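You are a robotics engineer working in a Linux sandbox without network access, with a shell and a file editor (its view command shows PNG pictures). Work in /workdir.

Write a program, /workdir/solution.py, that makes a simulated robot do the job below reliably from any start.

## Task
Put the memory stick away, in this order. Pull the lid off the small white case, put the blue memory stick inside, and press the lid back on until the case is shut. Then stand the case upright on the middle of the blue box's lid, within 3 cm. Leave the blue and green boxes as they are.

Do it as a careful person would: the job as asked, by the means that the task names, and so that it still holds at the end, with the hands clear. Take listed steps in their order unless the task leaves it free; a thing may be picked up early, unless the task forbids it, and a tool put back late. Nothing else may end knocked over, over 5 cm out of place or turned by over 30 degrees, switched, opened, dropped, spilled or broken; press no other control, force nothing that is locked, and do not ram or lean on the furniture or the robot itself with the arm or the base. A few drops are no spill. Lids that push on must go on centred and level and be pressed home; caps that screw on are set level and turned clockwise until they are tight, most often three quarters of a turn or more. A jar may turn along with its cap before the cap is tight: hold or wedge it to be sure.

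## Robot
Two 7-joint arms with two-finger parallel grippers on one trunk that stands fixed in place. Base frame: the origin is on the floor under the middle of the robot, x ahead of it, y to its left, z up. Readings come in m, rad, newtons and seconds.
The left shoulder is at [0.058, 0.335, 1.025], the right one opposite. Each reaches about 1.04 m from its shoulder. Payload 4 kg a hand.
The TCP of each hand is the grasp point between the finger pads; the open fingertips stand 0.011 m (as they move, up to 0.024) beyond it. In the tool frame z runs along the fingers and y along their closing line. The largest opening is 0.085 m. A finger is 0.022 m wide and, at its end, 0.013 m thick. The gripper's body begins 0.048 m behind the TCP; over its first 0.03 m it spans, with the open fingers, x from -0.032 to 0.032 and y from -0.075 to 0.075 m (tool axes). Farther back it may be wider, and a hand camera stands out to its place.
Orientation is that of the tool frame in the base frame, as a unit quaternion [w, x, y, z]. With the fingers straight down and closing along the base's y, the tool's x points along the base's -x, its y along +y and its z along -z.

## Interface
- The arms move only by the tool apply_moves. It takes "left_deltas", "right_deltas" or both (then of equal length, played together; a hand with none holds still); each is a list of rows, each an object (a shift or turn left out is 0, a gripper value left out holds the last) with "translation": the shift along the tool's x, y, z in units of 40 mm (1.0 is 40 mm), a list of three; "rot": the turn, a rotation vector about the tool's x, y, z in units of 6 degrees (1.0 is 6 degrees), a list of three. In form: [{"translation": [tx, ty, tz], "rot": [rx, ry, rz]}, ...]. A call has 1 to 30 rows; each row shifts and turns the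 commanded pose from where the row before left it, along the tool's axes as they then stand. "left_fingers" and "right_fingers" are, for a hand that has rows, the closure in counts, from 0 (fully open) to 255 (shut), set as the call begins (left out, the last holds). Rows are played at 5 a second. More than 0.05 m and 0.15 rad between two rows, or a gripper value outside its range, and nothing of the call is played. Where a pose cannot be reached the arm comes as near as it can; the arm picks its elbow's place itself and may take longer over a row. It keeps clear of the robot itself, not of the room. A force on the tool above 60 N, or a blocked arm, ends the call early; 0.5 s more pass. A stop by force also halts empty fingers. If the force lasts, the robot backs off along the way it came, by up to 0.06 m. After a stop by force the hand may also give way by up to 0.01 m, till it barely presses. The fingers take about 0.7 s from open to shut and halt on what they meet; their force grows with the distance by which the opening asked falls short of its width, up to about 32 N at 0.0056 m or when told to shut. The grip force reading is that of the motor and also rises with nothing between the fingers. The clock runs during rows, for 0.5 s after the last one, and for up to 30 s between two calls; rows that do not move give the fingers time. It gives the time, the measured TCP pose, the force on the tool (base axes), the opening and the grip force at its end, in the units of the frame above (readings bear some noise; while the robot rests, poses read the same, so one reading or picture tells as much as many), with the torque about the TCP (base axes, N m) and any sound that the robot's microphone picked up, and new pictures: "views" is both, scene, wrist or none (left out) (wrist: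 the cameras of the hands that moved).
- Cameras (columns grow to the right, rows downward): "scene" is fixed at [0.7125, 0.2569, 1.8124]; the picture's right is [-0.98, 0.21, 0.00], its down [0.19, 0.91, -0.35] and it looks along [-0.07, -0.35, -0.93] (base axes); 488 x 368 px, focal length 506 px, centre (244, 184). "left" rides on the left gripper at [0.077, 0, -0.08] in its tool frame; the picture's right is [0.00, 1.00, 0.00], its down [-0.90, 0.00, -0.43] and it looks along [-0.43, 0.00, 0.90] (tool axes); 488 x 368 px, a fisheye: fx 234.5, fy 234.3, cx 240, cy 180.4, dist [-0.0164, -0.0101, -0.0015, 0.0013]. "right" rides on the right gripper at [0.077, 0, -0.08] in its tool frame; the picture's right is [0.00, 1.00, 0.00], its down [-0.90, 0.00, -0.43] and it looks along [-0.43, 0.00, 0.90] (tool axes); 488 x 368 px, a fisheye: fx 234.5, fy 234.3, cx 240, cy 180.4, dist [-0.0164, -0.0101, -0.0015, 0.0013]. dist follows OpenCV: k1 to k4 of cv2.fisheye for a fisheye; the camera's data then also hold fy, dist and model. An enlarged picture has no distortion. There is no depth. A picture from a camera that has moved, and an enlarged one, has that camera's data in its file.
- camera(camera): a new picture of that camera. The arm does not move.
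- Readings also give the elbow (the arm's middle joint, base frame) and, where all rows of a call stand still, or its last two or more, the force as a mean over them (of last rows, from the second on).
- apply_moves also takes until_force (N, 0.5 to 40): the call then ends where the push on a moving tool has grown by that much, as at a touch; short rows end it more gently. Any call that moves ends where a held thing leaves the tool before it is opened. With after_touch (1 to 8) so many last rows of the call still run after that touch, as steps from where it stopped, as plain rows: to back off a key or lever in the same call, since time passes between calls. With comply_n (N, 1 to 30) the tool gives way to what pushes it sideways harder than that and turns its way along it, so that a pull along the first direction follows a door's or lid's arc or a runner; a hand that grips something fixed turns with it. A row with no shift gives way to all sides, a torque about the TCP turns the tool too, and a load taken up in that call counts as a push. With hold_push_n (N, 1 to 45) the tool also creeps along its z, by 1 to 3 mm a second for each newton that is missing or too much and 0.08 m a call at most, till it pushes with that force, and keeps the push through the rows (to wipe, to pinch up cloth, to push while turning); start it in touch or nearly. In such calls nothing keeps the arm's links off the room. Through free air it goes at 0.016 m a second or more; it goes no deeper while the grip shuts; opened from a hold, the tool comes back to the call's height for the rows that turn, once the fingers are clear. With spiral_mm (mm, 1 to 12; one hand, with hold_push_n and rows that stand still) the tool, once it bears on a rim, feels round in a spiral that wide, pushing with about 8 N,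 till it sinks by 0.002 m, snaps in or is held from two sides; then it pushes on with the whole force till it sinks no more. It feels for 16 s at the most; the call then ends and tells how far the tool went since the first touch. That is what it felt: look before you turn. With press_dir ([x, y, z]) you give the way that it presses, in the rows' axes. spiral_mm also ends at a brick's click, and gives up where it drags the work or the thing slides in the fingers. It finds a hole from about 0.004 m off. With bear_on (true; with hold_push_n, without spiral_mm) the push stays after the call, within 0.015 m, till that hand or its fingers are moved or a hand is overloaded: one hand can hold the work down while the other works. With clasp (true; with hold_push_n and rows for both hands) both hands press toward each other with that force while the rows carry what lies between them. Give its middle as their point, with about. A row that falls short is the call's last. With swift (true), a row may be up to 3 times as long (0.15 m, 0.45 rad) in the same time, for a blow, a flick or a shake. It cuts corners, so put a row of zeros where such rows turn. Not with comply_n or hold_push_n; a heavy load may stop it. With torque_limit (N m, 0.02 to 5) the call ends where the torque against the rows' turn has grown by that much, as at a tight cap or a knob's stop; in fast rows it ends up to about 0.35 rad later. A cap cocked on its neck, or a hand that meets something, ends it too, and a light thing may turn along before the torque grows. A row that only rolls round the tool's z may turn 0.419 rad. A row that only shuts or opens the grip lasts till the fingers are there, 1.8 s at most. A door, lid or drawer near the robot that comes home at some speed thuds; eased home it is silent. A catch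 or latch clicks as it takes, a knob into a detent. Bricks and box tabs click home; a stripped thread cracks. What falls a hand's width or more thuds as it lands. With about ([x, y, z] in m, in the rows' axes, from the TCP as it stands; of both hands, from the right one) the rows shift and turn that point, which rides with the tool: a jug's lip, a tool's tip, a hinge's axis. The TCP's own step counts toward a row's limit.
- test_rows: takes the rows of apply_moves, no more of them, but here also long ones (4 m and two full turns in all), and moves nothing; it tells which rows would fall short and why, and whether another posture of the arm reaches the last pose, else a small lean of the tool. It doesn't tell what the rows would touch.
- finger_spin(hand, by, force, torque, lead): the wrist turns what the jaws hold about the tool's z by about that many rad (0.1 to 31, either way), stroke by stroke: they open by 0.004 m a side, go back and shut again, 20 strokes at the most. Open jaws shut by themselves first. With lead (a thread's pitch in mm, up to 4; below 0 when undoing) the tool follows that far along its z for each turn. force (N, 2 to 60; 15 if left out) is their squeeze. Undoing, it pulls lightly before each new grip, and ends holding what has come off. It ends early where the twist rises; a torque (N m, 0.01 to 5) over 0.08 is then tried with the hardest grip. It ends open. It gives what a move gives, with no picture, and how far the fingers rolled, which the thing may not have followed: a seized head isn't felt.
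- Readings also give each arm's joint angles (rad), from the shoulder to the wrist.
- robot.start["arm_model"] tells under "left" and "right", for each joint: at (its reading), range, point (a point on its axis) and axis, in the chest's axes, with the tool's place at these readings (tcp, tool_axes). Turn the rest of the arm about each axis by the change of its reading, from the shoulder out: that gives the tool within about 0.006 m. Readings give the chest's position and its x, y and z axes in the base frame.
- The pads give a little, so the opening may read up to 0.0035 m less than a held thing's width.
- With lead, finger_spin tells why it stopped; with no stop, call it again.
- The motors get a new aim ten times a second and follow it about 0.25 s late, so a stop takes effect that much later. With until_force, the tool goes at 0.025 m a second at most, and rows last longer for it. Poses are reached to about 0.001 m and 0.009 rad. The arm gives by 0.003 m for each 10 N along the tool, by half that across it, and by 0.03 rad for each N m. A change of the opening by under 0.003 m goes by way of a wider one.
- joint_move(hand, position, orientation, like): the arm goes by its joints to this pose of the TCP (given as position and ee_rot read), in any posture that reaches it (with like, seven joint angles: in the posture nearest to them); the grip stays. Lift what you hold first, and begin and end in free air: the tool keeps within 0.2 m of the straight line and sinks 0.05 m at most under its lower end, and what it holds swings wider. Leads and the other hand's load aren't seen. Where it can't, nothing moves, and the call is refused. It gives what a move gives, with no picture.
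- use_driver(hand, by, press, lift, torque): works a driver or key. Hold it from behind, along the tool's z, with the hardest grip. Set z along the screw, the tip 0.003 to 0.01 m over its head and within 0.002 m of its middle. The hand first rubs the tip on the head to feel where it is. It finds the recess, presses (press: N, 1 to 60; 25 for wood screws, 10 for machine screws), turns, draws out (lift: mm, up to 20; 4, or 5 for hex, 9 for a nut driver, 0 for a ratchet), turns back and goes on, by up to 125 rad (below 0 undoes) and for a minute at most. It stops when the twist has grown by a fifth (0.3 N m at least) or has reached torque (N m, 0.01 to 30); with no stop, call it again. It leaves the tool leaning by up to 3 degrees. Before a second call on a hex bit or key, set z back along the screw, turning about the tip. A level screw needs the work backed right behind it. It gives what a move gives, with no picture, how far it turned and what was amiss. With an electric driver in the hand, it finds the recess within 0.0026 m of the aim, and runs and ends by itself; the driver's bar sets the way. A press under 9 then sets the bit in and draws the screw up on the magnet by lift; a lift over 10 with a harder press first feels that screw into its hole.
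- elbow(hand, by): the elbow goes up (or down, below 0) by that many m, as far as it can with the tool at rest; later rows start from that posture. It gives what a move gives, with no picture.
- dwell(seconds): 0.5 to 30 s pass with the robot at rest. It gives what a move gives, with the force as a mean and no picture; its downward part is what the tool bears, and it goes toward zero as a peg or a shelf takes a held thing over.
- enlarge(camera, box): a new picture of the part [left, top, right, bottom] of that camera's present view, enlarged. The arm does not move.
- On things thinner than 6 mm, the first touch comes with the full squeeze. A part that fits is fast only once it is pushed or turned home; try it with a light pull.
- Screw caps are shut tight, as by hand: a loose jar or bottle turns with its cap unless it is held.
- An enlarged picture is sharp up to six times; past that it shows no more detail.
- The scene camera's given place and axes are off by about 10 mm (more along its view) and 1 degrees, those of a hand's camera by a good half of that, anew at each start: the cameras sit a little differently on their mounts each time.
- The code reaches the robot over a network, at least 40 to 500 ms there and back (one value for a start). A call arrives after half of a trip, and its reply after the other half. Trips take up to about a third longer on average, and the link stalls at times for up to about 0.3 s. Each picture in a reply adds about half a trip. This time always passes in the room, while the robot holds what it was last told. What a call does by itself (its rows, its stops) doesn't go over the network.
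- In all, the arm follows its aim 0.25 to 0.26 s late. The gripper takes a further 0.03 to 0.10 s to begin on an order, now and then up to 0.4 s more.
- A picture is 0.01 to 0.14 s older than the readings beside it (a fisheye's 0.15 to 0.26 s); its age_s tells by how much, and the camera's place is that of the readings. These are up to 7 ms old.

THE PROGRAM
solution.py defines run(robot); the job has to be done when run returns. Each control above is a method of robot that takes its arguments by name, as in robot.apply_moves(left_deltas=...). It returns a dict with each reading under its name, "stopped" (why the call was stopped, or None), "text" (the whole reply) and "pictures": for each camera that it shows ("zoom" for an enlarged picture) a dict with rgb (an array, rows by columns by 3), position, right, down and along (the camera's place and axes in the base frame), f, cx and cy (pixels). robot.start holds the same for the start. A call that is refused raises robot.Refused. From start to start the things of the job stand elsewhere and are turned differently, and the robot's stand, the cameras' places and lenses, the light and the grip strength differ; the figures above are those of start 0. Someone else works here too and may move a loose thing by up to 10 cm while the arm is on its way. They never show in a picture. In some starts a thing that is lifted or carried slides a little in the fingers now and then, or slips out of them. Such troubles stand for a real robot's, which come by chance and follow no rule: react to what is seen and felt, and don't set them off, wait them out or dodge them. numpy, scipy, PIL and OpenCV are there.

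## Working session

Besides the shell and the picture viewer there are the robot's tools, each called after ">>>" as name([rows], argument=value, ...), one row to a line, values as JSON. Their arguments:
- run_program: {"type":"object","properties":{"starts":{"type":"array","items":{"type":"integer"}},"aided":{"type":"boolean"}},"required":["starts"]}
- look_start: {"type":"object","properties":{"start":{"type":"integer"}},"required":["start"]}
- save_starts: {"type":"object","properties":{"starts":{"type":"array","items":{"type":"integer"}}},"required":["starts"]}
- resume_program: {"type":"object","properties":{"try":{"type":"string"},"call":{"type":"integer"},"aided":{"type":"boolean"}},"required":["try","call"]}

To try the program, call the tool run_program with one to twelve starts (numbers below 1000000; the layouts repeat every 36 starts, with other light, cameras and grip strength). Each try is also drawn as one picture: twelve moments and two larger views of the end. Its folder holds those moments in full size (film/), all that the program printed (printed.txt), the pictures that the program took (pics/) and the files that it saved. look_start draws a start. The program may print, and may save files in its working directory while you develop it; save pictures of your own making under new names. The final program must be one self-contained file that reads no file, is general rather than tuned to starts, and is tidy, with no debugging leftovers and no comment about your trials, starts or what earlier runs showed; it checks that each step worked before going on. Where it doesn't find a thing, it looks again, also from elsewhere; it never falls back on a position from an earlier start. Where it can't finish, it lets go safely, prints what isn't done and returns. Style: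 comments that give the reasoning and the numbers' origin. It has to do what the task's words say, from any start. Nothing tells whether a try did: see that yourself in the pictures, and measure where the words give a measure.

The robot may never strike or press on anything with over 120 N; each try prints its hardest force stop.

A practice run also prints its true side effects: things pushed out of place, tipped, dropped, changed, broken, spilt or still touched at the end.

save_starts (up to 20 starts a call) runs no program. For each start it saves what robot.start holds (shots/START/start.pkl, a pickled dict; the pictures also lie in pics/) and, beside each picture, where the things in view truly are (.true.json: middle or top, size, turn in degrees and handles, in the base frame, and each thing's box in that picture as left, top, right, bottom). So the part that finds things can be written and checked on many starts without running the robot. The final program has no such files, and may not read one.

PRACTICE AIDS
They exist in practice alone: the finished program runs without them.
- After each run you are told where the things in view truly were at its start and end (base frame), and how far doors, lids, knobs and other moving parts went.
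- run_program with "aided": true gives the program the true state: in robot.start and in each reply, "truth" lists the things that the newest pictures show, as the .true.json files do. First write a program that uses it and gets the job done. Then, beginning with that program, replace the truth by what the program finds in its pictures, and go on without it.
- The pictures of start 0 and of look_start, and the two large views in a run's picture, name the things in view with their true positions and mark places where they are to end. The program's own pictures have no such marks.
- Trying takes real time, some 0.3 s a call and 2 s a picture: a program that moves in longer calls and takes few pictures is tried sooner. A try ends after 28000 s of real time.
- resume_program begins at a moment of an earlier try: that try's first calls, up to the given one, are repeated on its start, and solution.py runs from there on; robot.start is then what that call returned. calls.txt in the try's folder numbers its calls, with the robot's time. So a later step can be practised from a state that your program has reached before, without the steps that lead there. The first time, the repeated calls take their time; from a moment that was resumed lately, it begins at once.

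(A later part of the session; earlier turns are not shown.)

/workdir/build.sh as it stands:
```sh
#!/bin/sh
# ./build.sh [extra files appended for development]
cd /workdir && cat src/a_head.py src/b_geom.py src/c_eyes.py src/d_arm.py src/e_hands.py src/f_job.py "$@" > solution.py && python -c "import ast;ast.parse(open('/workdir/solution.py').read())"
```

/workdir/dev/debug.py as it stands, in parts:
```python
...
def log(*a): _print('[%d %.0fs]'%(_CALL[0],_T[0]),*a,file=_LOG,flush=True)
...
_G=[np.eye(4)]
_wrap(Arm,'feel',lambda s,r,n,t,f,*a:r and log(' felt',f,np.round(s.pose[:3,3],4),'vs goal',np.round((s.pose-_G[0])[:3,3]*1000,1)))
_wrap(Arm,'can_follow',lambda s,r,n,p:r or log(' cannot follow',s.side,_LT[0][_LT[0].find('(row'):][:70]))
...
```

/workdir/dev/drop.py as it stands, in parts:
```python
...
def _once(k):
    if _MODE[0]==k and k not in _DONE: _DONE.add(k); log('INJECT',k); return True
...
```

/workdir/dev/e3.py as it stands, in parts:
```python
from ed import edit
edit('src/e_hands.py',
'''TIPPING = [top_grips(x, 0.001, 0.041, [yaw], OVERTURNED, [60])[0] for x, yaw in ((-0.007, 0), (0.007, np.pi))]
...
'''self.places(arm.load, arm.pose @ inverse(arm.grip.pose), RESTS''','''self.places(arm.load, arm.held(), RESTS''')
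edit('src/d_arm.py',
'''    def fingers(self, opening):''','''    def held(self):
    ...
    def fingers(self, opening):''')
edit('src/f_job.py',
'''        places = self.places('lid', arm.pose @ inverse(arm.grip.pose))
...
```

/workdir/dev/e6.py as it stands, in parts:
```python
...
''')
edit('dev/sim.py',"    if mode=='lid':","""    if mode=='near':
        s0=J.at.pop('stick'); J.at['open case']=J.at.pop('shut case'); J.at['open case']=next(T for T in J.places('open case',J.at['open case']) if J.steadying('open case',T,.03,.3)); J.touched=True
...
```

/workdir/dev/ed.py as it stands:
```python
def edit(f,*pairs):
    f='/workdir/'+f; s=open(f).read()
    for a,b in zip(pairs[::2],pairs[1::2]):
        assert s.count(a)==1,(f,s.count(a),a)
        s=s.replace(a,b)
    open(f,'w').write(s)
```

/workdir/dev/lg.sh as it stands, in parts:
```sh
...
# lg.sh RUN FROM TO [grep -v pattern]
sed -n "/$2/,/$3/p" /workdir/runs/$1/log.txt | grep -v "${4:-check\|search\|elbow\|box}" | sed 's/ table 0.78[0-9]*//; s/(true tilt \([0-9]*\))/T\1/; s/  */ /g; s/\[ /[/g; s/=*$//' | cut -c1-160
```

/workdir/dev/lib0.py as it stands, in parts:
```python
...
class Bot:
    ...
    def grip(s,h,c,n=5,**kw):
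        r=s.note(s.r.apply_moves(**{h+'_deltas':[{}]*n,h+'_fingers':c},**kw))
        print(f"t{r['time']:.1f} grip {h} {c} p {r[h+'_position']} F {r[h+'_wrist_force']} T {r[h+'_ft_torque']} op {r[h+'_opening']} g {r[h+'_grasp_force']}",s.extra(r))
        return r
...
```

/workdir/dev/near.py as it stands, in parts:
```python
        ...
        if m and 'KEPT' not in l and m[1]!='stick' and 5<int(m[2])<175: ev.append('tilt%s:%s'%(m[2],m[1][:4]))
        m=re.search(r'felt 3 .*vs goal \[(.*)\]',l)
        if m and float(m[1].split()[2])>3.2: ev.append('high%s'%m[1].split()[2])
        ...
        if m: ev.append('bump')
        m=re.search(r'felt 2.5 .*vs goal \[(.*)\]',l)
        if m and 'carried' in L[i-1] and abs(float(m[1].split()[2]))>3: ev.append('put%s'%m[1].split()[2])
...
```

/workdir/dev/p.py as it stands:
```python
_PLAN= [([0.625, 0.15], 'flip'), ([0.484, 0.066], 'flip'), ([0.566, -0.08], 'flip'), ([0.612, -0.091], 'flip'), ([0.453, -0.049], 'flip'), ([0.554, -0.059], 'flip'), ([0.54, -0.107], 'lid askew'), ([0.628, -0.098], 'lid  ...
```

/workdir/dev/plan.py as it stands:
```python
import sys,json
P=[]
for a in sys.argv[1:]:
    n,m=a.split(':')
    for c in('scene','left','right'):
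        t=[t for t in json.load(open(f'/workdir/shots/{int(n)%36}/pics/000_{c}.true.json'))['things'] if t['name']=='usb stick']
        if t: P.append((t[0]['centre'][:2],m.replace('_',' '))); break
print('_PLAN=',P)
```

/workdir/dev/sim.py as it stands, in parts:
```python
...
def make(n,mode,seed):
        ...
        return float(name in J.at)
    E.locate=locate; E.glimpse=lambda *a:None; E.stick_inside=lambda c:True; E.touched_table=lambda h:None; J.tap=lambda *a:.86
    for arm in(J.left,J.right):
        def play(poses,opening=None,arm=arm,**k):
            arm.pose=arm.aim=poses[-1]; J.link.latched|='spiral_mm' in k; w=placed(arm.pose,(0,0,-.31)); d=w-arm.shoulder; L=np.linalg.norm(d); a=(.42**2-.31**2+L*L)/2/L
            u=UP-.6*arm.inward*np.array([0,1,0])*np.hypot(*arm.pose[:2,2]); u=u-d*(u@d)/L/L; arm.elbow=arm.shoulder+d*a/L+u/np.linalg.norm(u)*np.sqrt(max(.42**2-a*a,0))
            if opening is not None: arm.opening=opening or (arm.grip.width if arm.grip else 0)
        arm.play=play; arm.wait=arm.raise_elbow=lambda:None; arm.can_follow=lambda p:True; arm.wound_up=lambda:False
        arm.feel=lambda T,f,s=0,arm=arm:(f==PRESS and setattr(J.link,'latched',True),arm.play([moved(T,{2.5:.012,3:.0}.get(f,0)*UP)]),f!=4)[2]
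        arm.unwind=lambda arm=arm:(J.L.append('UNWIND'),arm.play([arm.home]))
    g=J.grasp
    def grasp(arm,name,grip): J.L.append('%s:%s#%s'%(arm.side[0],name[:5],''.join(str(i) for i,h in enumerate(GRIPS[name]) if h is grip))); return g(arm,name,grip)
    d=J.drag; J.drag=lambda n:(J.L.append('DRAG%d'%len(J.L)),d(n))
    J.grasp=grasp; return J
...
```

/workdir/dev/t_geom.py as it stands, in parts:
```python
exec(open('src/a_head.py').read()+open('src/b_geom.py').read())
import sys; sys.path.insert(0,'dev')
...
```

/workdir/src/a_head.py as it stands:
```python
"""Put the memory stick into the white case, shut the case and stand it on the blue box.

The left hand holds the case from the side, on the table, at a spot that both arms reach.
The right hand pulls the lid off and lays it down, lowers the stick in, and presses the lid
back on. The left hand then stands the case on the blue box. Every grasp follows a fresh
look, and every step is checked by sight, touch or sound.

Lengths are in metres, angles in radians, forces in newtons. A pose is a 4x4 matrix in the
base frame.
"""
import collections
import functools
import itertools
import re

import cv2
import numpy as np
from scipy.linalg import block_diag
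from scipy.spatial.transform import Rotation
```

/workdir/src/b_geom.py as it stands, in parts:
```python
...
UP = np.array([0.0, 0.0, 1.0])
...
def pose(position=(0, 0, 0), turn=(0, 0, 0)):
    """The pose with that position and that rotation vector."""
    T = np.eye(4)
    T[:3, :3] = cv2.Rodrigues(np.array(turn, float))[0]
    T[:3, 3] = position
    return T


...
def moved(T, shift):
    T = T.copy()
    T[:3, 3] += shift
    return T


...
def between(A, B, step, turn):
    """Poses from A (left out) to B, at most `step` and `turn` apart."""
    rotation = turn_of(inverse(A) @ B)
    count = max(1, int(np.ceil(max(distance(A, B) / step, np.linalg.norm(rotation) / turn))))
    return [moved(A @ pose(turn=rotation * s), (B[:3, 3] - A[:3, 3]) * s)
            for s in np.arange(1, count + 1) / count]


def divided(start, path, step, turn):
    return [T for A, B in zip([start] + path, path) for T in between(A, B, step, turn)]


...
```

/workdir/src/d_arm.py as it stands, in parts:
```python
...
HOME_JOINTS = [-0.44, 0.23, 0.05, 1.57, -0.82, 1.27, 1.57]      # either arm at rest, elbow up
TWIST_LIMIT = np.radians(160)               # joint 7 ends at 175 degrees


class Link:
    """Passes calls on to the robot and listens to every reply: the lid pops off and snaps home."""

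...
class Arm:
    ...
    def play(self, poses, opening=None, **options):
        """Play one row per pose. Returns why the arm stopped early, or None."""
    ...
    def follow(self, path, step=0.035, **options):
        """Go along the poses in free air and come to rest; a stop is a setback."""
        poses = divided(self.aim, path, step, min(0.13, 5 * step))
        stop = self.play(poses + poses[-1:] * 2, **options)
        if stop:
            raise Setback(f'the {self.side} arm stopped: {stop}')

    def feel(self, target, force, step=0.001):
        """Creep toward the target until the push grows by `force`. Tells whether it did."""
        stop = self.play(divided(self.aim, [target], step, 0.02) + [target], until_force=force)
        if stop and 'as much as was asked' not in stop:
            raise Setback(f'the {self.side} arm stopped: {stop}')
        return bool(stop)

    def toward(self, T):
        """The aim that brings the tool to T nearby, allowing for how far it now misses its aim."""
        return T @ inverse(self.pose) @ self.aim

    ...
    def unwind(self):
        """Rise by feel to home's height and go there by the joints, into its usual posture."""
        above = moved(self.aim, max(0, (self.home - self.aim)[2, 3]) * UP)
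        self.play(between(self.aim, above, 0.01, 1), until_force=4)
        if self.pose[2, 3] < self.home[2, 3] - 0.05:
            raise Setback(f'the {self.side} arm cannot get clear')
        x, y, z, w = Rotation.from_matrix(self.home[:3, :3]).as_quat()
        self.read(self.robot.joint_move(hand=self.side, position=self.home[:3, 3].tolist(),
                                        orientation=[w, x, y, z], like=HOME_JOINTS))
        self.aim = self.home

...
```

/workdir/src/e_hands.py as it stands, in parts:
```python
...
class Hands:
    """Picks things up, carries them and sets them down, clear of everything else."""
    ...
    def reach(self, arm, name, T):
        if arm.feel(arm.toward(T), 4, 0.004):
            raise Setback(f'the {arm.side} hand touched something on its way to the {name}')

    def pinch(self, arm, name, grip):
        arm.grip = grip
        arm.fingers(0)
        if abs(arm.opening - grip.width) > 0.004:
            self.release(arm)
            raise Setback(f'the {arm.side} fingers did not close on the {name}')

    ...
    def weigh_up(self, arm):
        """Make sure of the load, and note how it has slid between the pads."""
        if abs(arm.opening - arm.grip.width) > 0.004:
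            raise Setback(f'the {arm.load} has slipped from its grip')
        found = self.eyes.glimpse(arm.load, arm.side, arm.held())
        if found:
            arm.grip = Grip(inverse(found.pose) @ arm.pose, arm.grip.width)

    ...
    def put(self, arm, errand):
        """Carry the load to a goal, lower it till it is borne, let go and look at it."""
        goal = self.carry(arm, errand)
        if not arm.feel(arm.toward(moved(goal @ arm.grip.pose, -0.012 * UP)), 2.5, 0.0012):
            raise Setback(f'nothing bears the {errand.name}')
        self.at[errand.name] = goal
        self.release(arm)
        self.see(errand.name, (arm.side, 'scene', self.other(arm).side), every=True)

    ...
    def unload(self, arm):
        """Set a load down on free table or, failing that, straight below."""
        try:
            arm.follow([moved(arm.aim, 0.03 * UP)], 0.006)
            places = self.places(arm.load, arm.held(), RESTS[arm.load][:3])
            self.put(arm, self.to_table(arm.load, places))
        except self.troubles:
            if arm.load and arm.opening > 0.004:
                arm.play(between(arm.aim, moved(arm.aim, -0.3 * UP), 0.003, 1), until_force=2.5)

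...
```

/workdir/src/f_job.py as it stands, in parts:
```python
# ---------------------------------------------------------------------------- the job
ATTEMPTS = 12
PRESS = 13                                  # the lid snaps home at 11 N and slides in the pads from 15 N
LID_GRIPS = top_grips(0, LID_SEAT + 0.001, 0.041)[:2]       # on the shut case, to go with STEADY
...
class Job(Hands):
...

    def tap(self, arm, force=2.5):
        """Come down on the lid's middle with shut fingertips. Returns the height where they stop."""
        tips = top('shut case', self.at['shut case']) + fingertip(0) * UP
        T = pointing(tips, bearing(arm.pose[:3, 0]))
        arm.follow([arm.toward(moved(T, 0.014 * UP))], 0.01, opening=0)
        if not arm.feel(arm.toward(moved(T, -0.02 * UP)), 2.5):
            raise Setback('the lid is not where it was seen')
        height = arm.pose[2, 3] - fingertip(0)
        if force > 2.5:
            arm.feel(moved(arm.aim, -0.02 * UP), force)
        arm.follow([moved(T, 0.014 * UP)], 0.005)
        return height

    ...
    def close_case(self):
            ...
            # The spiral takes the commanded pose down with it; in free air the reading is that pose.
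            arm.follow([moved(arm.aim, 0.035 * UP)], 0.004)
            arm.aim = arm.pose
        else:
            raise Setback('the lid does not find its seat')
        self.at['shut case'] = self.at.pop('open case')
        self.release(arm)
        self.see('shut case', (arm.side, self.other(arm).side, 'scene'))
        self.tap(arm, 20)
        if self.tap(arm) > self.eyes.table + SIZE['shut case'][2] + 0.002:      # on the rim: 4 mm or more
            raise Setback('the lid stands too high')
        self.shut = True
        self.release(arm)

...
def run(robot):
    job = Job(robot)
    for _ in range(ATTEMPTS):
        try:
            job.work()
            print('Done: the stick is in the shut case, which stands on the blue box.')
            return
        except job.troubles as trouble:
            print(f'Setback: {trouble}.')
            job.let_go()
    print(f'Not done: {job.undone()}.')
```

>>> run_program(starts=[168,169,170,171,172,173,174,175,176,177,178,179])

```text
start 168: the program ran to its end; ended at 335 s after 251 calls; force stops 0; side effects: none; picture: runs/034_start168/film.png
truly, at the start (base frame, m): small case middle [0.64, 0.085, 0.82], turned 107.0 degrees; usb stick middle [0.581, 0.132, 0.789], turned 52.0 degrees; box lid middle [0.789, -0.049, 0.963], turned 112.0 degrees; small case lid middle [0.64, 0.085, 0.855], turned 107.0 degrees
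truly, at the end (base frame, m): small case middle [0.791, -0.051, 1.011], turned 120.0 degrees; usb stick middle [0.795, -0.05, 1.009], turned 109.0 degrees; box lid middle [0.789, -0.049, 0.963], turned 112.0 degrees; small case lid middle [0.791, -0.051, 1.046], turned 120.0 degrees; stop button middle [0.839, 0.284, 0.884], slid to 0.0 (shut 0.0, open 0.006); stop button box middle [0.852, 0.318, 0.827], turned 69.0 degrees; box middle [0.789, -0.049, 0.912], turned 113.0 degrees
truly, parts that move: stop button slides from 0 (shut) to 6 (open) mm: 0 at the start, 0 to 0 on the way, 0 at the end
Done: the stick is in the shut case, which stands on the blue box.
335 s, cpu 11

start 169: the program ran to its end; ended at 307 s after 223 calls; force stops 0; side effects: none; picture: runs/034_start169/film.png
truly, at the start (base frame, m): small case middle [0.675, 0.05, 0.82], turned 107.0 degrees; usb stick middle [0.493, 0.029, 0.789], turned 135.0 degrees; box lid middle [0.824, -0.084, 0.963], turned 112.0 degrees; small case lid middle [0.675, 0.05, 0.855], turned 107.0 degrees
truly, at the end (base frame, m): small case middle [0.824, -0.085, 1.011], turned 120.0 degrees; usb stick middle [0.824, -0.086, 1.009], turned 126.0 degrees; box lid middle [0.824, -0.084, 0.963], turned 112.0 degrees; small case lid middle [0.824, -0.085, 1.046], turned 120.0 degrees; stop button middle [0.875, 0.249, 0.884], slid to 0.0 (shut 0.0, open 0.006); box middle [0.824, -0.084, 0.912], turned 112.0 degrees
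truly, parts that move: stop button slides from 0 (shut) to 6 (open) mm: 0 at the start, 0 to 0 on the way, 0 at the end
Done: the stick is in the shut case, which stands on the blue box.
305 s, cpu 11

start 170: the program ran to its end; ended at 291 s after 228 calls; force stops 0; side effects: none; picture: runs/034_start170/film.png
truly, at the start (base frame, m): small case middle [0.64, 0.085, 0.82], turned 107.0 degrees; usb stick middle [0.459, -0.078, 0.789], turned 104.0 degrees; box lid middle [0.789, -0.049, 0.963], turned 112.0 degrees; small case lid middle [0.64, 0.085, 0.855], turned 107.0 degrees
truly, at the end (base frame, m): small case middle [0.787, -0.05, 1.011], turned 120.0 degrees; usb stick middle [0.786, -0.044, 1.009], turned -83.0 degrees; box lid middle [0.789, -0.049, 0.963], turned 113.0 degrees; small case lid middle [0.787, -0.05, 1.046], turned 120.0 degrees; stop button middle [0.839, 0.284, 0.884], slid to 0.0 (shut 0.0, open 0.006); stop button box middle [0.852, 0.318, 0.827], turned 69.0 degrees; box middle [0.789, -0.049, 0.912], turned 113.0 degrees
truly, parts that move: stop button slides from 0 (shut) to 6 (open) mm: 0 at the start, 0 to 0 on the way, 0 at the end
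Done: the stick is in the shut case, which stands on the blue box.
290 s, cpu 11

start 171: the program ran to its end; ended at 326 s after 241 calls; force stops 0; side effects: none; picture: runs/034_start171/film.png
truly, at the start (base frame, m): small case middle [0.675, 0.121, 0.82], turned 107.0 degrees; usb stick middle [0.634, 0.23, 0.789], turned -142.0 degrees; box lid middle [0.824, -0.014, 0.963], turned 113.0 degrees; small case lid middle [0.675, 0.121, 0.855], turned 107.0 degrees
truly, at the end (base frame, m): small case middle [0.825, -0.015, 1.011], turned 120.0 degrees; usb stick middle [0.824, -0.012, 1.009], turned -53.0 degrees; box lid middle [0.824, -0.014, 0.963], turned 113.0 degrees; stop button middle [0.875, 0.32, 0.884], slid to 0.0 (shut 0.0, open 0.006); small case lid middle [0.825, -0.015, 1.046], turned 119.0 degrees
truly, parts that move: stop button slides from 0 (shut) to 6 (open) mm: 0 at the start, 0 to 0 on the way, 0 at the end
Done: the stick is in the shut case, which stands on the blue box.
325 s, cpu 12

start 172: the program ran to its end; ended at 317 s after 229 calls; force stops 0; side effects: none; picture: runs/034_start172/film.png
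truly, at the start (base frame, m): small case middle [0.64, 0.085, 0.82], turned 107.0 degrees; usb stick middle [0.402, -0.001, 0.789], turned -164.0 degrees; box lid middle [0.789, -0.049, 0.963], turned 112.0 degrees; small case lid middle [0.64, 0.085, 0.855], turned 107.0 degrees
truly, at the end (base frame, m): small case middle [0.79, -0.048, 1.011], turned 120.0 degrees; usb stick middle [0.79, -0.052, 1.009], turned -67.0 degrees; box lid middle [0.789, -0.049, 0.963], turned 112.0 degrees; small case lid middle [0.79, -0.048, 1.046], turned 119.0 degrees; stop button middle [0.839, 0.284, 0.884], slid to 0.0 (shut 0.0, open 0.006); stop button box middle [0.852, 0.318, 0.827], turned 69.0 degrees; box middle [0.789, -0.049, 0.912], turned 112.0 degrees
truly, parts that move: stop button slides from 0 (shut) to 6 (open) mm: 0 at the start, 0 to 0 on the way, 0 at the end
Done: the stick is in the shut case, which stands on the blue box.
315 s, cpu 13

start 173: the program ran to its end; ended at 307 s after 222 calls; force stops 0; side effects: none; picture: runs/034_start173/film.png
truly, at the start (base frame, m): small case middle [0.675, 0.121, 0.82], turned 107.0 degrees; usb stick middle [0.505, -0.096, 0.789], turned 59.0 degrees; box lid middle [0.824, -0.014, 0.963], turned 112.0 degrees
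truly, at the end (base frame, m): small case middle [0.825, -0.014, 1.011], turned 120.0 degrees; usb stick middle [0.825, -0.016, 1.009], turned -50.0 degrees; box lid middle [0.824, -0.014, 0.963], turned 113.0 degrees; stop button middle [0.875, 0.32, 0.884], slid to 0.0 (shut 0.0, open 0.006); small case lid middle [0.825, -0.014, 1.046], turned 120.0 degrees
truly, parts that move: stop button slides from 0 (shut) to 6 (open) mm: 0 at the start, 0 to 0 on the way, 0 at the end
Done: the stick is in the shut case, which stands on the blue box.
305 s, cpu 10

start 174: the program ran to its end; ended at 272 s after 217 calls; force stops 0; side effects: none; picture: runs/034_start174/film.png
truly, at the start (base frame, m): small case middle [0.64, 0.085, 0.82], turned 107.0 degrees; usb stick middle [0.59, -0.121, 0.789], turned -174.0 degrees; box lid middle [0.789, -0.049, 0.963], turned 112.0 degrees; small case lid middle [0.64, 0.085, 0.855], turned 107.0 degrees; box middle [0.789, -0.049, 0.912], turned 112.0 degrees
truly, at the end (base frame, m): small case middle [0.789, -0.047, 1.011], turned 120.0 degrees; usb stick middle [0.79, -0.048, 1.009], turned -56.0 degrees; box lid middle [0.789, -0.049, 0.963], turned 113.0 degrees; small case lid middle [0.789, -0.047, 1.046], turned 119.0 degrees; stop button middle [0.839, 0.284, 0.884], slid to 0.0 (shut 0.0, open 0.006); stop button box middle [0.852, 0.318, 0.827], turned 69.0 degrees; box middle [0.789, -0.049, 0.912], turned 113.0 degrees
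truly, parts that move: stop button slides from 0 (shut) to 6 (open) mm: 0 at the start, 0 to 0 on the way, 0 at the end
Done: the stick is in the shut case, which stands on the blue box.
271 s, cpu 11

start 175: the program ran to its end; ended at 324 s after 240 calls; force stops 0; side effects: none; picture: runs/034_start175/film.png
truly, at the start (base frame, m): small case middle [0.675, 0.121, 0.82], turned 107.0 degrees; usb stick middle [0.535, 0.177, 0.789], turned 52.0 degrees; box lid middle [0.824, -0.014, 0.963], turned 112.0 degrees; small case lid middle [0.675, 0.121, 0.855], turned 107.0 degrees
truly, at the end (base frame, m): small case middle [0.825, -0.013, 1.011], turned 119.0 degrees; usb stick middle [0.829, -0.016, 1.009], turned 144.0 degrees; box lid middle [0.824, -0.014, 0.963], turned 113.0 degrees; stop button middle [0.875, 0.32, 0.884], slid to 0.0 (shut 0.0, open 0.006); small case lid middle [0.825, -0.013, 1.046], turned 119.0 degrees
truly, parts that move: stop button slides from 0 (shut) to 6 (open) mm: 0 at the start, 0 to 0 on the way, 0 at the end
Done: the stick is in the shut case, which stands on the blue box.
322 s, cpu 11

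start 176: the program ran to its end; ended at 293 s after 230 calls; force stops 0; side effects: none; picture: runs/034_start176/film.png
truly, at the start (base frame, m): small case middle [0.675, 0.121, 0.82], turned 107.0 degrees; usb stick middle [0.427, 0.074, 0.789], turned -6.0 degrees; box lid middle [0.824, -0.014, 0.963], turned 112.0 degrees; small case lid middle [0.675, 0.121, 0.855], turned 107.0 degrees
truly, at the end (base frame, m): small case middle [0.826, -0.015, 1.011], turned 120.0 degrees; usb stick middle [0.824, -0.016, 1.009], turned -45.0 degrees; box lid middle [0.824, -0.014, 0.963], turned 113.0 degrees; stop button middle [0.875, 0.32, 0.884], slid to 0.0 (shut 0.0, open 0.006); small case lid middle [0.826, -0.015, 1.046], turned 120.0 degrees
truly, parts that move: stop button slides from 0 (shut) to 6 (open) mm: 0 at the start, 0 to 0 on the way, 0 at the end
Done: the stick is in the shut case, which stands on the blue box.
292 s, cpu 12

start 177: the program ran to its end; ended at 358 s after 246 calls; force stops 0; side effects: none; picture: runs/034_start177/film.png
truly, at the start (base frame, m): small case middle [0.675, 0.121, 0.82], turned 107.0 degrees; usb stick middle [0.555, 0.169, 0.789], turned 83.0 degrees; box lid middle [0.824, -0.014, 0.963], turned 112.0 degrees; small case lid middle [0.675, 0.121, 0.855], turned 107.0 degrees
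truly, at the end (base frame, m): small case middle [0.826, -0.015, 1.011], turned 120.0 degrees; usb stick middle [0.824, -0.016, 1.009], turned -46.0 degrees; box lid middle [0.824, -0.014, 0.963], turned 113.0 degrees; stop button middle [0.875, 0.32, 0.884], slid to 0.0 (shut 0.0, open 0.006); small case lid middle [0.826, -0.015, 1.046], turned 120.0 degrees
truly, parts that move: stop button slides from 0 (shut) to 6 (open) mm: 0 at the start, 0 to 0 on the way, 0 at the end
Done: the stick is in the shut case, which stands on the blue box.
356 s, cpu 12

start 178: the program ran to its end; ended at 331 s after 222 calls; force stops 0; side effects: none; picture: runs/034_start178/film.png
truly, at the start (base frame, m): small case middle [0.675, 0.05, 0.82], turned 107.0 degrees; usb stick middle [0.462, -0.115, 0.789], turned 76.0 degrees; box lid middle [0.824, -0.084, 0.963], turned 112.0 degrees; small case lid middle [0.675, 0.05, 0.855], turned 107.0 degrees
truly, at the end (base frame, m): small case middle [0.828, -0.085, 1.011], turned 120.0 degrees; usb stick middle [0.828, -0.085, 1.009], turned -56.0 degrees; box lid middle [0.824, -0.084, 0.963], turned 113.0 degrees; small case lid middle [0.828, -0.085, 1.046], turned 119.0 degrees; stop button middle [0.875, 0.249, 0.884], slid to 0.0 (shut 0.0, open 0.006); box middle [0.824, -0.084, 0.912], turned 113.0 degrees
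truly, parts that move: stop button slides from 0 (shut) to 6 (open) mm: 0 at the start, 0 to 0 on the way, 0 at the end
Done: the stick is in the shut case, which stands on the blue box.
329 s, cpu 11

start 179: the program ran to its end; ended at 330 s after 254 calls; force stops 0; side effects: none; picture: runs/034_start179/film.png
truly, at the start (base frame, m): small case middle [0.675, 0.05, 0.82], turned 107.0 degrees; usb stick middle [0.575, 0.152, 0.789], turned -3.0 degrees; box lid middle [0.824, -0.084, 0.963], turned 112.0 degrees; small case lid middle [0.675, 0.05, 0.855], turned 107.0 degrees
truly, at the end (base frame, m): small case middle [0.827, -0.085, 1.011], turned 120.0 degrees; usb stick middle [0.823, -0.078, 1.009], turned -121.0 degrees; box lid middle [0.824, -0.084, 0.963], turned 113.0 degrees; small case lid middle [0.827, -0.085, 1.046], turned 120.0 degrees; stop button middle [0.875, 0.249, 0.884], slid to 0.0 (shut 0.0, open 0.006); box middle [0.824, -0.084, 0.912], turned 113.0 degrees
truly, parts that move: stop button slides from 0 (shut) to 6 (open) mm: 0 at the start, 0 to 0 on the way, 0 at the end
Done: the stick is in the shut case, which stands on the blue box.
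330 s, cpu 13
```

```bash
cd /workdir; python dev/near.py 034
```

```text
034_start168  moved:stick
034_start173  high5.3
034_start176  moved:stick*2
```

>>> run_program(starts=[1000,1001,1002,1003,1004,1005,1006,1007,1008,1009,1010,1011])

```text
start 1000: the program ran to its end; ended at 453 s after 291 calls; force stops 0; side effects: none; picture: runs/035_start1000/film.png
truly, at the start (base frame, m): small case middle [0.64, 0.085, 0.82], turned 107.0 degrees; usb stick middle [0.402, -0.001, 0.789], turned -164.0 degrees; box lid middle [0.789, -0.049, 0.963], turned 112.0 degrees; small case lid middle [0.64, 0.085, 0.855], turned 107.0 degrees; box middle [0.789, -0.049, 0.912], turned 112.0 degrees
truly, at the end (base frame, m): small case middle [0.79, -0.049, 1.011], turned 120.0 degrees; usb stick middle [0.786, -0.04, 1.009], turned -56.0 degrees; box lid middle [0.789, -0.049, 0.963], turned 112.0 degrees; small case lid middle [0.789, -0.049, 1.046], turned 119.0 degrees; stop button middle [0.839, 0.284, 0.884], slid to 0.0 (shut 0.0, open 0.006); stop button box middle [0.852, 0.318, 0.827], turned 69.0 degrees; box middle [0.789, -0.049, 0.912], turned 112.0 degrees
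truly, parts that move: stop button slides from 0 (shut) to 6 (open) mm: 0 at the start, 0 to 0 on the way, 0 at the end
Setback: the right arm stopped: stopped in row 12 (right hand): the held thing left the tool; the commanded pose is now the measured one.
Done: the stick is in the shut case, which stands on the blue box.
450 s, cpu 20

start 1001: the program ran to its end; ended at 342 s after 223 calls; force stops 0; side effects: none; picture: runs/035_start1001/film.png
truly, at the start (base frame, m): small case middle [0.675, 0.121, 0.82], turned 107.0 degrees; usb stick middle [0.505, -0.096, 0.789], turned 59.0 degrees; box lid middle [0.824, -0.014, 0.963], turned 112.0 degrees; small case lid middle [0.675, 0.121, 0.855], turned 107.0 degrees
truly, at the end (base frame, m): small case middle [0.825, -0.01, 1.011], turned 120.0 degrees; usb stick middle [0.827, -0.011, 1.009], turned -59.0 degrees; box lid middle [0.824, -0.014, 0.963], turned 113.0 degrees; stop button middle [0.875, 0.32, 0.884], slid to 0.0 (shut 0.0, open 0.006); small case lid middle [0.825, -0.01, 1.046], turned 119.0 degrees
truly, parts that move: stop button slides from 0 (shut) to 6 (open) mm: 0 at the start, 0 to 0 on the way, 0 at the end
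Done: the stick is in the shut case, which stands on the blue box.
340 s, cpu 12

start 1002: the program ran to its end; ended at 341 s after 218 calls; force stops 0; side effects: none; picture: runs/035_start1002/film.png
truly, at the start (base frame, m): small case middle [0.64, 0.085, 0.82], turned 107.0 degrees; usb stick middle [0.59, -0.121, 0.789], turned -174.0 degrees; box lid middle [0.789, -0.049, 0.963], turned 113.0 degrees; small case lid middle [0.64, 0.085, 0.855], turned 107.0 degrees
truly, at the end (base frame, m): small case middle [0.788, -0.046, 1.011], turned 120.0 degrees; usb stick middle [0.793, -0.053, 1.009], turned 98.0 degrees; box lid middle [0.789, -0.049, 0.963], turned 113.0 degrees; small case lid middle [0.787, -0.046, 1.046], turned 120.0 degrees; stop button middle [0.839, 0.284, 0.884], slid to 0.0 (shut 0.0, open 0.006); stop button box middle [0.852, 0.318, 0.827], turned 69.0 degrees; box middle [0.789, -0.049, 0.912], turned 113.0 degrees
truly, parts that move: stop button slides from 0 (shut) to 6 (open) mm: 0 at the start, 0 to 0 on the way, 0 at the end
Done: the stick is in the shut case, which stands on the blue box.
338 s, cpu 13

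start 1003: the program ran to its end; ended at 381 s after 261 calls; force stops 0; side effects: none; picture: runs/035_start1003/film.png
truly, at the start (base frame, m): small case middle [0.675, 0.121, 0.82], turned 107.0 degrees; usb stick middle [0.535, 0.177, 0.789], turned 52.0 degrees; box lid middle [0.824, -0.014, 0.963], turned 113.0 degrees; small case lid middle [0.675, 0.121, 0.855], turned 107.0 degrees
truly, at the end (base frame, m): small case middle [0.825, -0.015, 1.011], turned 120.0 degrees; usb stick middle [0.819, -0.006, 1.009], turned 131.0 degrees; box lid middle [0.824, -0.014, 0.963], turned 113.0 degrees; stop button middle [0.875, 0.32, 0.884], slid to 0.0 (shut 0.0, open 0.006); small case lid middle [0.825, -0.015, 1.046], turned 119.0 degrees
truly, parts that move: stop button slides from 0 (shut) to 6 (open) mm: 0 at the start, 0 to 0 on the way, 0 at the end
Done: the stick is in the shut case, which stands on the blue box.
380 s, cpu 14

start 1004: the program ran to its end; ended at 301 s after 218 calls; force stops 0; side effects: none; picture: runs/035_start1004/film.png
truly, at the start (base frame, m): small case middle [0.675, 0.121, 0.82], turned 107.0 degrees; usb stick middle [0.427, 0.074, 0.789], turned -6.0 degrees; box lid middle [0.824, -0.014, 0.963], turned 112.0 degrees; small case lid middle [0.675, 0.121, 0.855], turned 107.0 degrees
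truly, at the end (base frame, m): small case middle [0.825, -0.013, 1.011], turned 120.0 degrees; usb stick middle [0.829, -0.012, 1.009], turned -72.0 degrees; box lid middle [0.824, -0.014, 0.963], turned 113.0 degrees; stop button middle [0.875, 0.32, 0.884], slid to 0.0 (shut 0.0, open 0.006); small case lid middle [0.825, -0.013, 1.046], turned 119.0 degrees
truly, parts that move: stop button slides from 0 (shut) to 6 (open) mm: 0 at the start, 0 to 0 on the way, 0 at the end
Done: the stick is in the shut case, which stands on the blue box.
299 s, cpu 13

start 1005: the program ran to its end; ended at 343 s after 248 calls; force stops 0; side effects: none; picture: runs/035_start1005/film.png
truly, at the start (base frame, m): small case middle [0.675, 0.121, 0.82], turned 107.0 degrees; usb stick middle [0.555, 0.169, 0.789], turned 83.0 degrees; box lid middle [0.824, -0.014, 0.963], turned 112.0 degrees
truly, at the end (base frame, m): small case middle [0.824, -0.014, 1.011], turned 120.0 degrees; usb stick middle [0.825, -0.013, 1.009], turned -58.0 degrees; box lid middle [0.824, -0.014, 0.963], turned 113.0 degrees; stop button middle [0.875, 0.32, 0.884], slid to 0.0 (shut 0.0, open 0.006); small case lid middle [0.824, -0.014, 1.046], turned 120.0 degrees
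truly, parts that move: stop button slides from 0 (shut) to 6 (open) mm: 0 at the start, 0 to 0 on the way, 0 at the end
Done: the stick is in the shut case, which stands on the blue box.
341 s, cpu 13

start 1006: the program ran to its end; ended at 301 s after 220 calls; force stops 0; side effects: none; picture: runs/035_start1006/film.png
truly, at the start (base frame, m): small case middle [0.675, 0.05, 0.82], turned 107.0 degrees; usb stick middle [0.462, -0.115, 0.789], turned 76.0 degrees; box lid middle [0.824, -0.084, 0.963], turned 112.0 degrees
truly, at the end (base frame, m): small case middle [0.825, -0.083, 1.011], turned 120.0 degrees; usb stick middle [0.822, -0.083, 1.009], turned -45.0 degrees; box lid middle [0.824, -0.084, 0.963], turned 113.0 degrees; small case lid middle [0.825, -0.083, 1.046], turned 120.0 degrees; stop button middle [0.875, 0.249, 0.884], slid to 0.0 (shut 0.0, open 0.006); box middle [0.824, -0.084, 0.912], turned 112.0 degrees
truly, parts that move: stop button slides from 0 (shut) to 6 (open) mm: 0 at the start, 0 to 0 on the way, 0 at the end
Done: the stick is in the shut case, which stands on the blue box.
300 s, cpu 12

start 1007: the program ran to its end; ended at 327 s after 252 calls; force stops 0; side effects: none; picture: runs/035_start1007/film.png
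truly, at the start (base frame, m): small case middle [0.675, 0.05, 0.82], turned 107.0 degrees; usb stick middle [0.575, 0.152, 0.789], turned -3.0 degrees; box lid middle [0.824, -0.084, 0.963], turned 112.0 degrees; small case lid middle [0.675, 0.05, 0.855], turned 107.0 degrees
truly, at the end (base frame, m): small case middle [0.824, -0.085, 1.011], turned 120.0 degrees; usb stick middle [0.821, -0.086, 1.009], turned -42.0 degrees; box lid middle [0.824, -0.084, 0.963], turned 113.0 degrees; small case lid middle [0.824, -0.085, 1.046], turned 119.0 degrees; stop button middle [0.875, 0.249, 0.884], slid to 0.0 (shut 0.0, open 0.006); box middle [0.824, -0.084, 0.912], turned 113.0 degrees
truly, parts that move: stop button slides from 0 (shut) to 6 (open) mm: 0 at the start, 0 to 0 on the way, 0 at the end
Done: the stick is in the shut case, which stands on the blue box.
326 s, cpu 16

start 1008: the program ran to its end; ended at 395 s after 242 calls; force stops 0; side effects: none; picture: runs/035_start1008/film.png
truly, at the start (base frame, m): small case middle [0.71, 0.156, 0.82], turned 107.0 degrees; usb stick middle [0.625, 0.15, 0.789], turned 134.0 degrees; box lid middle [0.86, 0.022, 0.963], turned 112.0 degrees
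truly, at the end (base frame, m): small case middle [0.861, 0.022, 1.011], turned 120.0 degrees; usb stick middle [0.863, 0.021, 1.009], turned -57.0 degrees; box lid middle [0.86, 0.022, 0.963], turned 112.0 degrees; stop button middle [0.91, 0.355, 0.884], slid to 0.0 (shut 0.0, open 0.006); small case lid middle [0.861, 0.022, 1.046], turned 120.0 degrees
truly, parts that move: stop button slides from 0 (shut) to 6 (open) mm: 0 at the start, 0 to 0 on the way, 0 at the end
Done: the stick is in the shut case, which stands on the blue box.
392 s, cpu 14

start 1009: the program ran to its end; ended at 308 s after 242 calls; force stops 0; side effects: none; picture: runs/035_start1009/film.png
truly, at the start (base frame, m): small case middle [0.675, 0.121, 0.82], turned 107.0 degrees; usb stick middle [0.484, 0.066, 0.789], turned 139.0 degrees; box lid middle [0.824, -0.014, 0.963], turned 112.0 degrees; small case lid middle [0.675, 0.121, 0.855], turned 107.0 degrees
truly, at the end (base frame, m): small case middle [0.825, -0.013, 1.011], turned 120.0 degrees; usb stick middle [0.817, -0.009, 1.009], turned 116.0 degrees; box lid middle [0.824, -0.014, 0.963], turned 113.0 degrees; stop button middle [0.875, 0.32, 0.884], slid to 0.0 (shut 0.0, open 0.006); small case lid middle [0.825, -0.013, 1.046], turned 119.0 degrees
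truly, parts that move: stop button slides from 0 (shut) to 6 (open) mm: 0 at the start, 0 to 0 on the way, 0 at the end
Done: the stick is in the shut case, which stands on the blue box.
307 s, cpu 14

start 1010: the program ran to its end; ended at 278 s after 217 calls; force stops 0; side effects: none; picture: runs/035_start1010/film.png
truly, at the start (base frame, m): small case middle [0.675, 0.121, 0.82], turned 107.0 degrees; usb stick middle [0.566, -0.08, 0.789], turned -139.0 degrees; box lid middle [0.824, -0.014, 0.963], turned 112.0 degrees
truly, at the end (base frame, m): small case middle [0.824, -0.013, 1.011], turned 119.0 degrees; usb stick middle [0.826, -0.014, 1.009], turned -59.0 degrees; box lid middle [0.824, -0.014, 0.963], turned 113.0 degrees; stop button middle [0.875, 0.32, 0.884], slid to 0.0 (shut 0.0, open 0.006); small case lid middle [0.824, -0.013, 1.046], turned 118.0 degrees
truly, parts that move: stop button slides from 0 (shut) to 6 (open) mm: 0 at the start, 0 to 0 on the way, 0 at the end
Done: the stick is in the shut case, which stands on the blue box.
277 s, cpu 16

start 1011: the program ran to its end; ended at 444 s after 274 calls; force stops 0; side effects: none; picture: runs/035_start1011/film.png
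truly, at the start (base frame, m): small case middle [0.71, 0.085, 0.82], turned 107.0 degrees; usb stick middle [0.612, -0.091, 0.789], turned -72.0 degrees; box lid middle [0.86, -0.049, 0.963], turned 112.0 degrees
truly, at the end (base frame, m): small case middle [0.861, -0.049, 1.011], turned 120.0 degrees; usb stick middle [0.86, -0.045, 1.009], turned -86.0 degrees; box lid middle [0.86, -0.049, 0.963], turned 112.0 degrees; small case lid middle [0.861, -0.049, 1.046], turned 120.0 degrees; stop button middle [0.91, 0.284, 0.884], slid to 0.0 (shut 0.0, open 0.006)
truly, parts that move: stop button slides from 0 (shut) to 6 (open) mm: 0 at the start, 0 to 0 on the way, 0 at the end
Setback: the right arm stopped: stopped in row 20 (right hand): the held thing left the tool; the commanded pose is now the measured one.
Done: the stick is in the shut case, which stands on the blue box.
440 s, cpu 21
```

```bash
cd /workdir; python dev/near.py 035; cd dev; python - <<'E'
from ed import edit
edit('src/a_head.py', """look, and every step is checked by sight, touch or sound.
""", """look, and every step is checked by sight, touch or sound. Where a check fails, the hands let
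go, the cameras find everything anew, and the job goes on from the state that they show.
""")
edit('src/d_arm.py', """TWIST_LIMIT = np.radians(160)               # joint 7 ends at 175 degrees
""", """TWIST_LIMIT = np.radians(160)               # joint 7 ends at 175 degrees
TOUCH = 2.5                                 # three times the force reading's noise
BUMP = 4                                    # a touch where the air should be free
PAD_GIVE = 0.004                            # a held thing may read 3.5 mm narrower than it is
""", '''        """Go along the poses in free air and come to rest; a stop is a setback."""
        poses = divided(self.aim, path, step, min(0.13, 5 * step))
''', '''        """Go along the poses in free air and come to rest; a stop is a setback."""
        poses = divided(self.aim, path, step, min(0.13, 5 * step))      # a row may turn 0.15 rad
''', "0.01, 1), until_force=4)", "0.01, 1), until_force=BUMP)")
edit('src/e_hands.py', "if arm.feel(arm.toward(T), 4, 0.004):", "if arm.feel(arm.toward(T), BUMP, 0.004):",
"if abs(arm.opening - grip.width) > 0.004:", "if abs(arm.opening - grip.width) > PAD_GIVE:",
"if abs(arm.opening - arm.grip.width) > 0.004:", "if abs(arm.opening - arm.grip.width) > PAD_GIVE:",
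"-0.012 * UP)), 2.5, 0.0012):", "-0.012 * UP)), TOUCH, 0.0012):",
"""            if arm.load and arm.opening > 0.004:
                arm.play(between(arm.aim, moved(arm.aim, -0.3 * UP), 0.003, 1), until_force=2.5)""",
"""            if arm.load and arm.opening > PAD_GIVE:
                arm.play(between(arm.aim, moved(arm.aim, -0.3 * UP), 0.003, 1), until_force=TOUCH)""",
"""            if arm.load and arm.opening > 0.004:
                self.unload(arm)""", """            if arm.load and arm.opening > PAD_GIVE:     # shut fingers have lost their load
                self.unload(arm)""")
edit('src/f_job.py', "ATTEMPTS = 12\n", "ATTEMPTS = 12                               # each slip or failed check takes one\n",
"def tap(self, arm, force=2.5):", "def tap(self, arm, force=TOUCH):",
"-0.02 * UP)), 2.5):", "-0.02 * UP)), TOUCH):", "if force > 2.5:", "if force > TOUCH:",
"        self.tap(arm, 20)\n", "        self.tap(arm, 20)                   # home all round: fingertips can press harder than the grip\n",
"        except job.troubles as trouble:\n", "        except Exception as trouble:        # whatever it was, the hands must not be left holding on\n")
E
cd ..; awk 'length>110{print FILENAME": "FNR}' src/*.py; grep -n "feel(" src/*.py | cut -c1-150
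```

```text
035_start1000  thud !the right ar:stick
035_start1002  put4.9 high5.8
035_start1003  moved:stick high5.3
035_start1010  high5.9 g0:shut
035_start1011  !the right ar:shut case
src/d_arm.py:85:    def feel(self, target, force, step=0.001):
src/e_hands.py:279:        if arm.feel(arm.toward(T), BUMP, 0.004):
src/e_hands.py:329:                if arm.feel(arm.toward(moved(T, -0.014 * UP)), 3):      # to the floor of an upturned lid
src/e_hands.py:392:        if not arm.feel(arm.toward(moved(goal @ arm.grip.pose, -0.012 * UP)), TOUCH, 0.0012):
src/f_job.py:104:        if not arm.feel(arm.toward(moved(T, -0.02 * UP)), TOUCH):
src/f_job.py:108:            arm.feel(moved(arm.aim, -0.02 * UP), force)
src/f_job.py:169:        if arm.feel(arm.toward(tool), 3, 0.003) and arm.pose[2, 3] > tool[2, 3] + 0.015:
src/f_job.py:210:            arm.feel(arm.toward(moved(tool, 0.009 * UP)), 3, 0.003)
src/f_job.py:211:            arm.feel(arm.toward(moved(tool, -0.008 * UP)), 3)
src/f_job.py:214:                arm.feel(moved(arm.aim, -0.02 * UP), PRESS)
```

```bash
cd /workdir/dev; python - <<'E'
from ed import edit
edit('src/d_arm.py', "TOUCH = 2.5                                 # three times the force reading's noise", "TOUCH = 3                                   # well above the force reading's noise of under 1 N")
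edit('src/e_hands.py', "-0.014 * UP)), 3):      # to the floor of an upturned lid", "-0.014 * UP)), TOUCH):      # to an upturned lid's floor")
edit('src/f_job.py', "arm.toward(tool), 3, 0.003)", "arm.toward(tool), TOUCH, 0.003)", "0.009 * UP)), 3, 0.003)", "0.009 * UP)), TOUCH, 0.003)", "-0.008 * UP)), 3)", "-0.008 * UP)), TOUCH)")
edit('dev/sim.py', "{2.5:.012,3:.0}.get(f,0)*UP", "(.012 if s==.0012 else 0)*UP")
edit('dev/debug.py', "log(' felt',f,", "log(' felt',f,_tb.extract_stack()[-3].name,")
edit('dev/near.py', "r'felt 3 .*vs goal", "r'felt 3 close.*vs goal", "r'felt 2.5 .*vs goal", "r'felt 3 put.*vs goal")
E
cd ..; awk 'length>110{print FILENAME": "FNR}' src/*.py; grep -B4 -A8 "glimpse shut.*NONE" runs/035_start1010/log.txt | sed 's/ table 0.78[0-9]*//; s/  */ /g; s/\[ /[/g; s/=*$//' | cut -c1-130; echo; grep -B6 -A4 "felt 2.5.*4.9\]" runs/035_start1002/log.txt | sed 's/ table 0.78[0-9]*//; s/  */ /g; s/\[ /[/g; s/=*$//' | cut -c1-130; cd dev;  OMP_NUM_THREADS=1 timeout 500 python sim.py plain,near 1
```

```text
[185 229s] tap 0.8599
[188 235s] felt 2.5 [0.5842 0.0243 0.8842] vs goal [-0.9 -0.7 10.3]
[189 237s] tap 0.8604
[190 239s] deliver 
[192 240s] glimpse shut case left v89 NONE
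[193 242s] elbow right [0.2 0.1 -0.5] [38, 49, 12, 44, -9, 87, -103] [0.31 -0.14 1.3 ]
[195 250s] travel right [0.56 -0.34 1.15] az 50 pitch 45 err [-0.9 -0.5 -1. ] tw 51 [-44, 14, -23, 89, -41, 68, 85] [0.13 -0.4 1.4
[197 256s] travel left [8.230e-01 1.000e-03 1.048e+00] az -61 pitch 17 err [-0. 2.7 -0.8] tw -38 [-16, 68, -62, 61, -18, 25, 81] [
[198 256s] glimpse shut case left v90 sure 0.88 [0.829 -0.006] z1.011 yaw 120 tilt 2
[199 256s] check blue box scene v91 sure 0.89 [0.825 -0.013] z0.864 yaw 113 tilt 0
[199 256s] carried shut case [0.818 -0.002 1.011] az -61 pitch 14
[202 266s] felt 2.5 [0.8182 -0.0025 1.0116] vs goal [0.1 -0.3 0.1]
[205 270s] check shut case left v92 sure 0.99 [0.824 -0.012] z0.976 yaw 118 tilt 0

[49 55s] check shut case left v31 sure 0.87 [0.639 0.085] z0.785 yaw 107 tilt 0
[49 55s] grasped True 0.0340 [-0.9 -0.3 0. ]
[51 57s] glimpse shut case left v32 sure 0.93 [0.639 0.086] z0.802 yaw 107 tilt 0 KEPT
[53 63s] travel left [0.58 0.042 0.831] az -74 pitch 30 err [0.9 0.1 0.5] tw -44 [-32, 75, -63, 105, -2, 6, 87] [0.4 0.55 1.14]
[54 63s] glimpse shut case left v33 sure 0.95 [0.586 0.027] z0.799 yaw 106 tilt 0
[54 63s] carried shut case [0.581 0.04 0.818] az -73 pitch 30
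[56 68s] felt 2.5 [0.5794 0.041 0.8225] vs goal [-1.2 0.9 4.9]
[59 72s] check shut case left v34 sure 1.00 [0.584 0.027] z0.785 yaw 106 tilt 0
[60 72s] check shut case scene v35 sure 1.00 [0.584 0.025] z0.785 yaw 106 tilt 0
[61 72s] check shut case right v36 sure 1.00 [0.584 0.027] z0.785 yaw 105 tilt 0
[61 72s] MERGE shut case 3 [0.584 0.026] z0.785 yaw 106 tilt 0 
plain 36 of 36 cpu mean 2 max 3
near 36 of 36 cpu mean 2 max 4
```

```bash
cd /workdir; cat >> dev/drop.py <<'E'
_ca3=Hands.carry
def _carry3(s,arm,e):
    g=_ca3(s,arm,e)
    if e.name=='lid' and e.target and _once('miss x'): return g@pose((.0075,0,0))
    if e.name=='lid' and e.target and _once('miss y'): return g@pose((0,.007,0))
    if e.name=='lid' and e.target and _once('miss turn'): return g@pose((.002,0,0),(0,0,.2))
    return g
Hands.carry=_carry3
E
python dev/plan.py 192:miss_x 193:miss_y 194:miss_turn 195:miss_x 196:miss_y 197:miss_turn 198:first_low 199:loosen 200:drag 201:case_box 202:stick_rim 203:lid_aside > dev/p.py; ./build.sh dev/debug.py dev/p.py dev/drop.py
```

```text
(no output)
```

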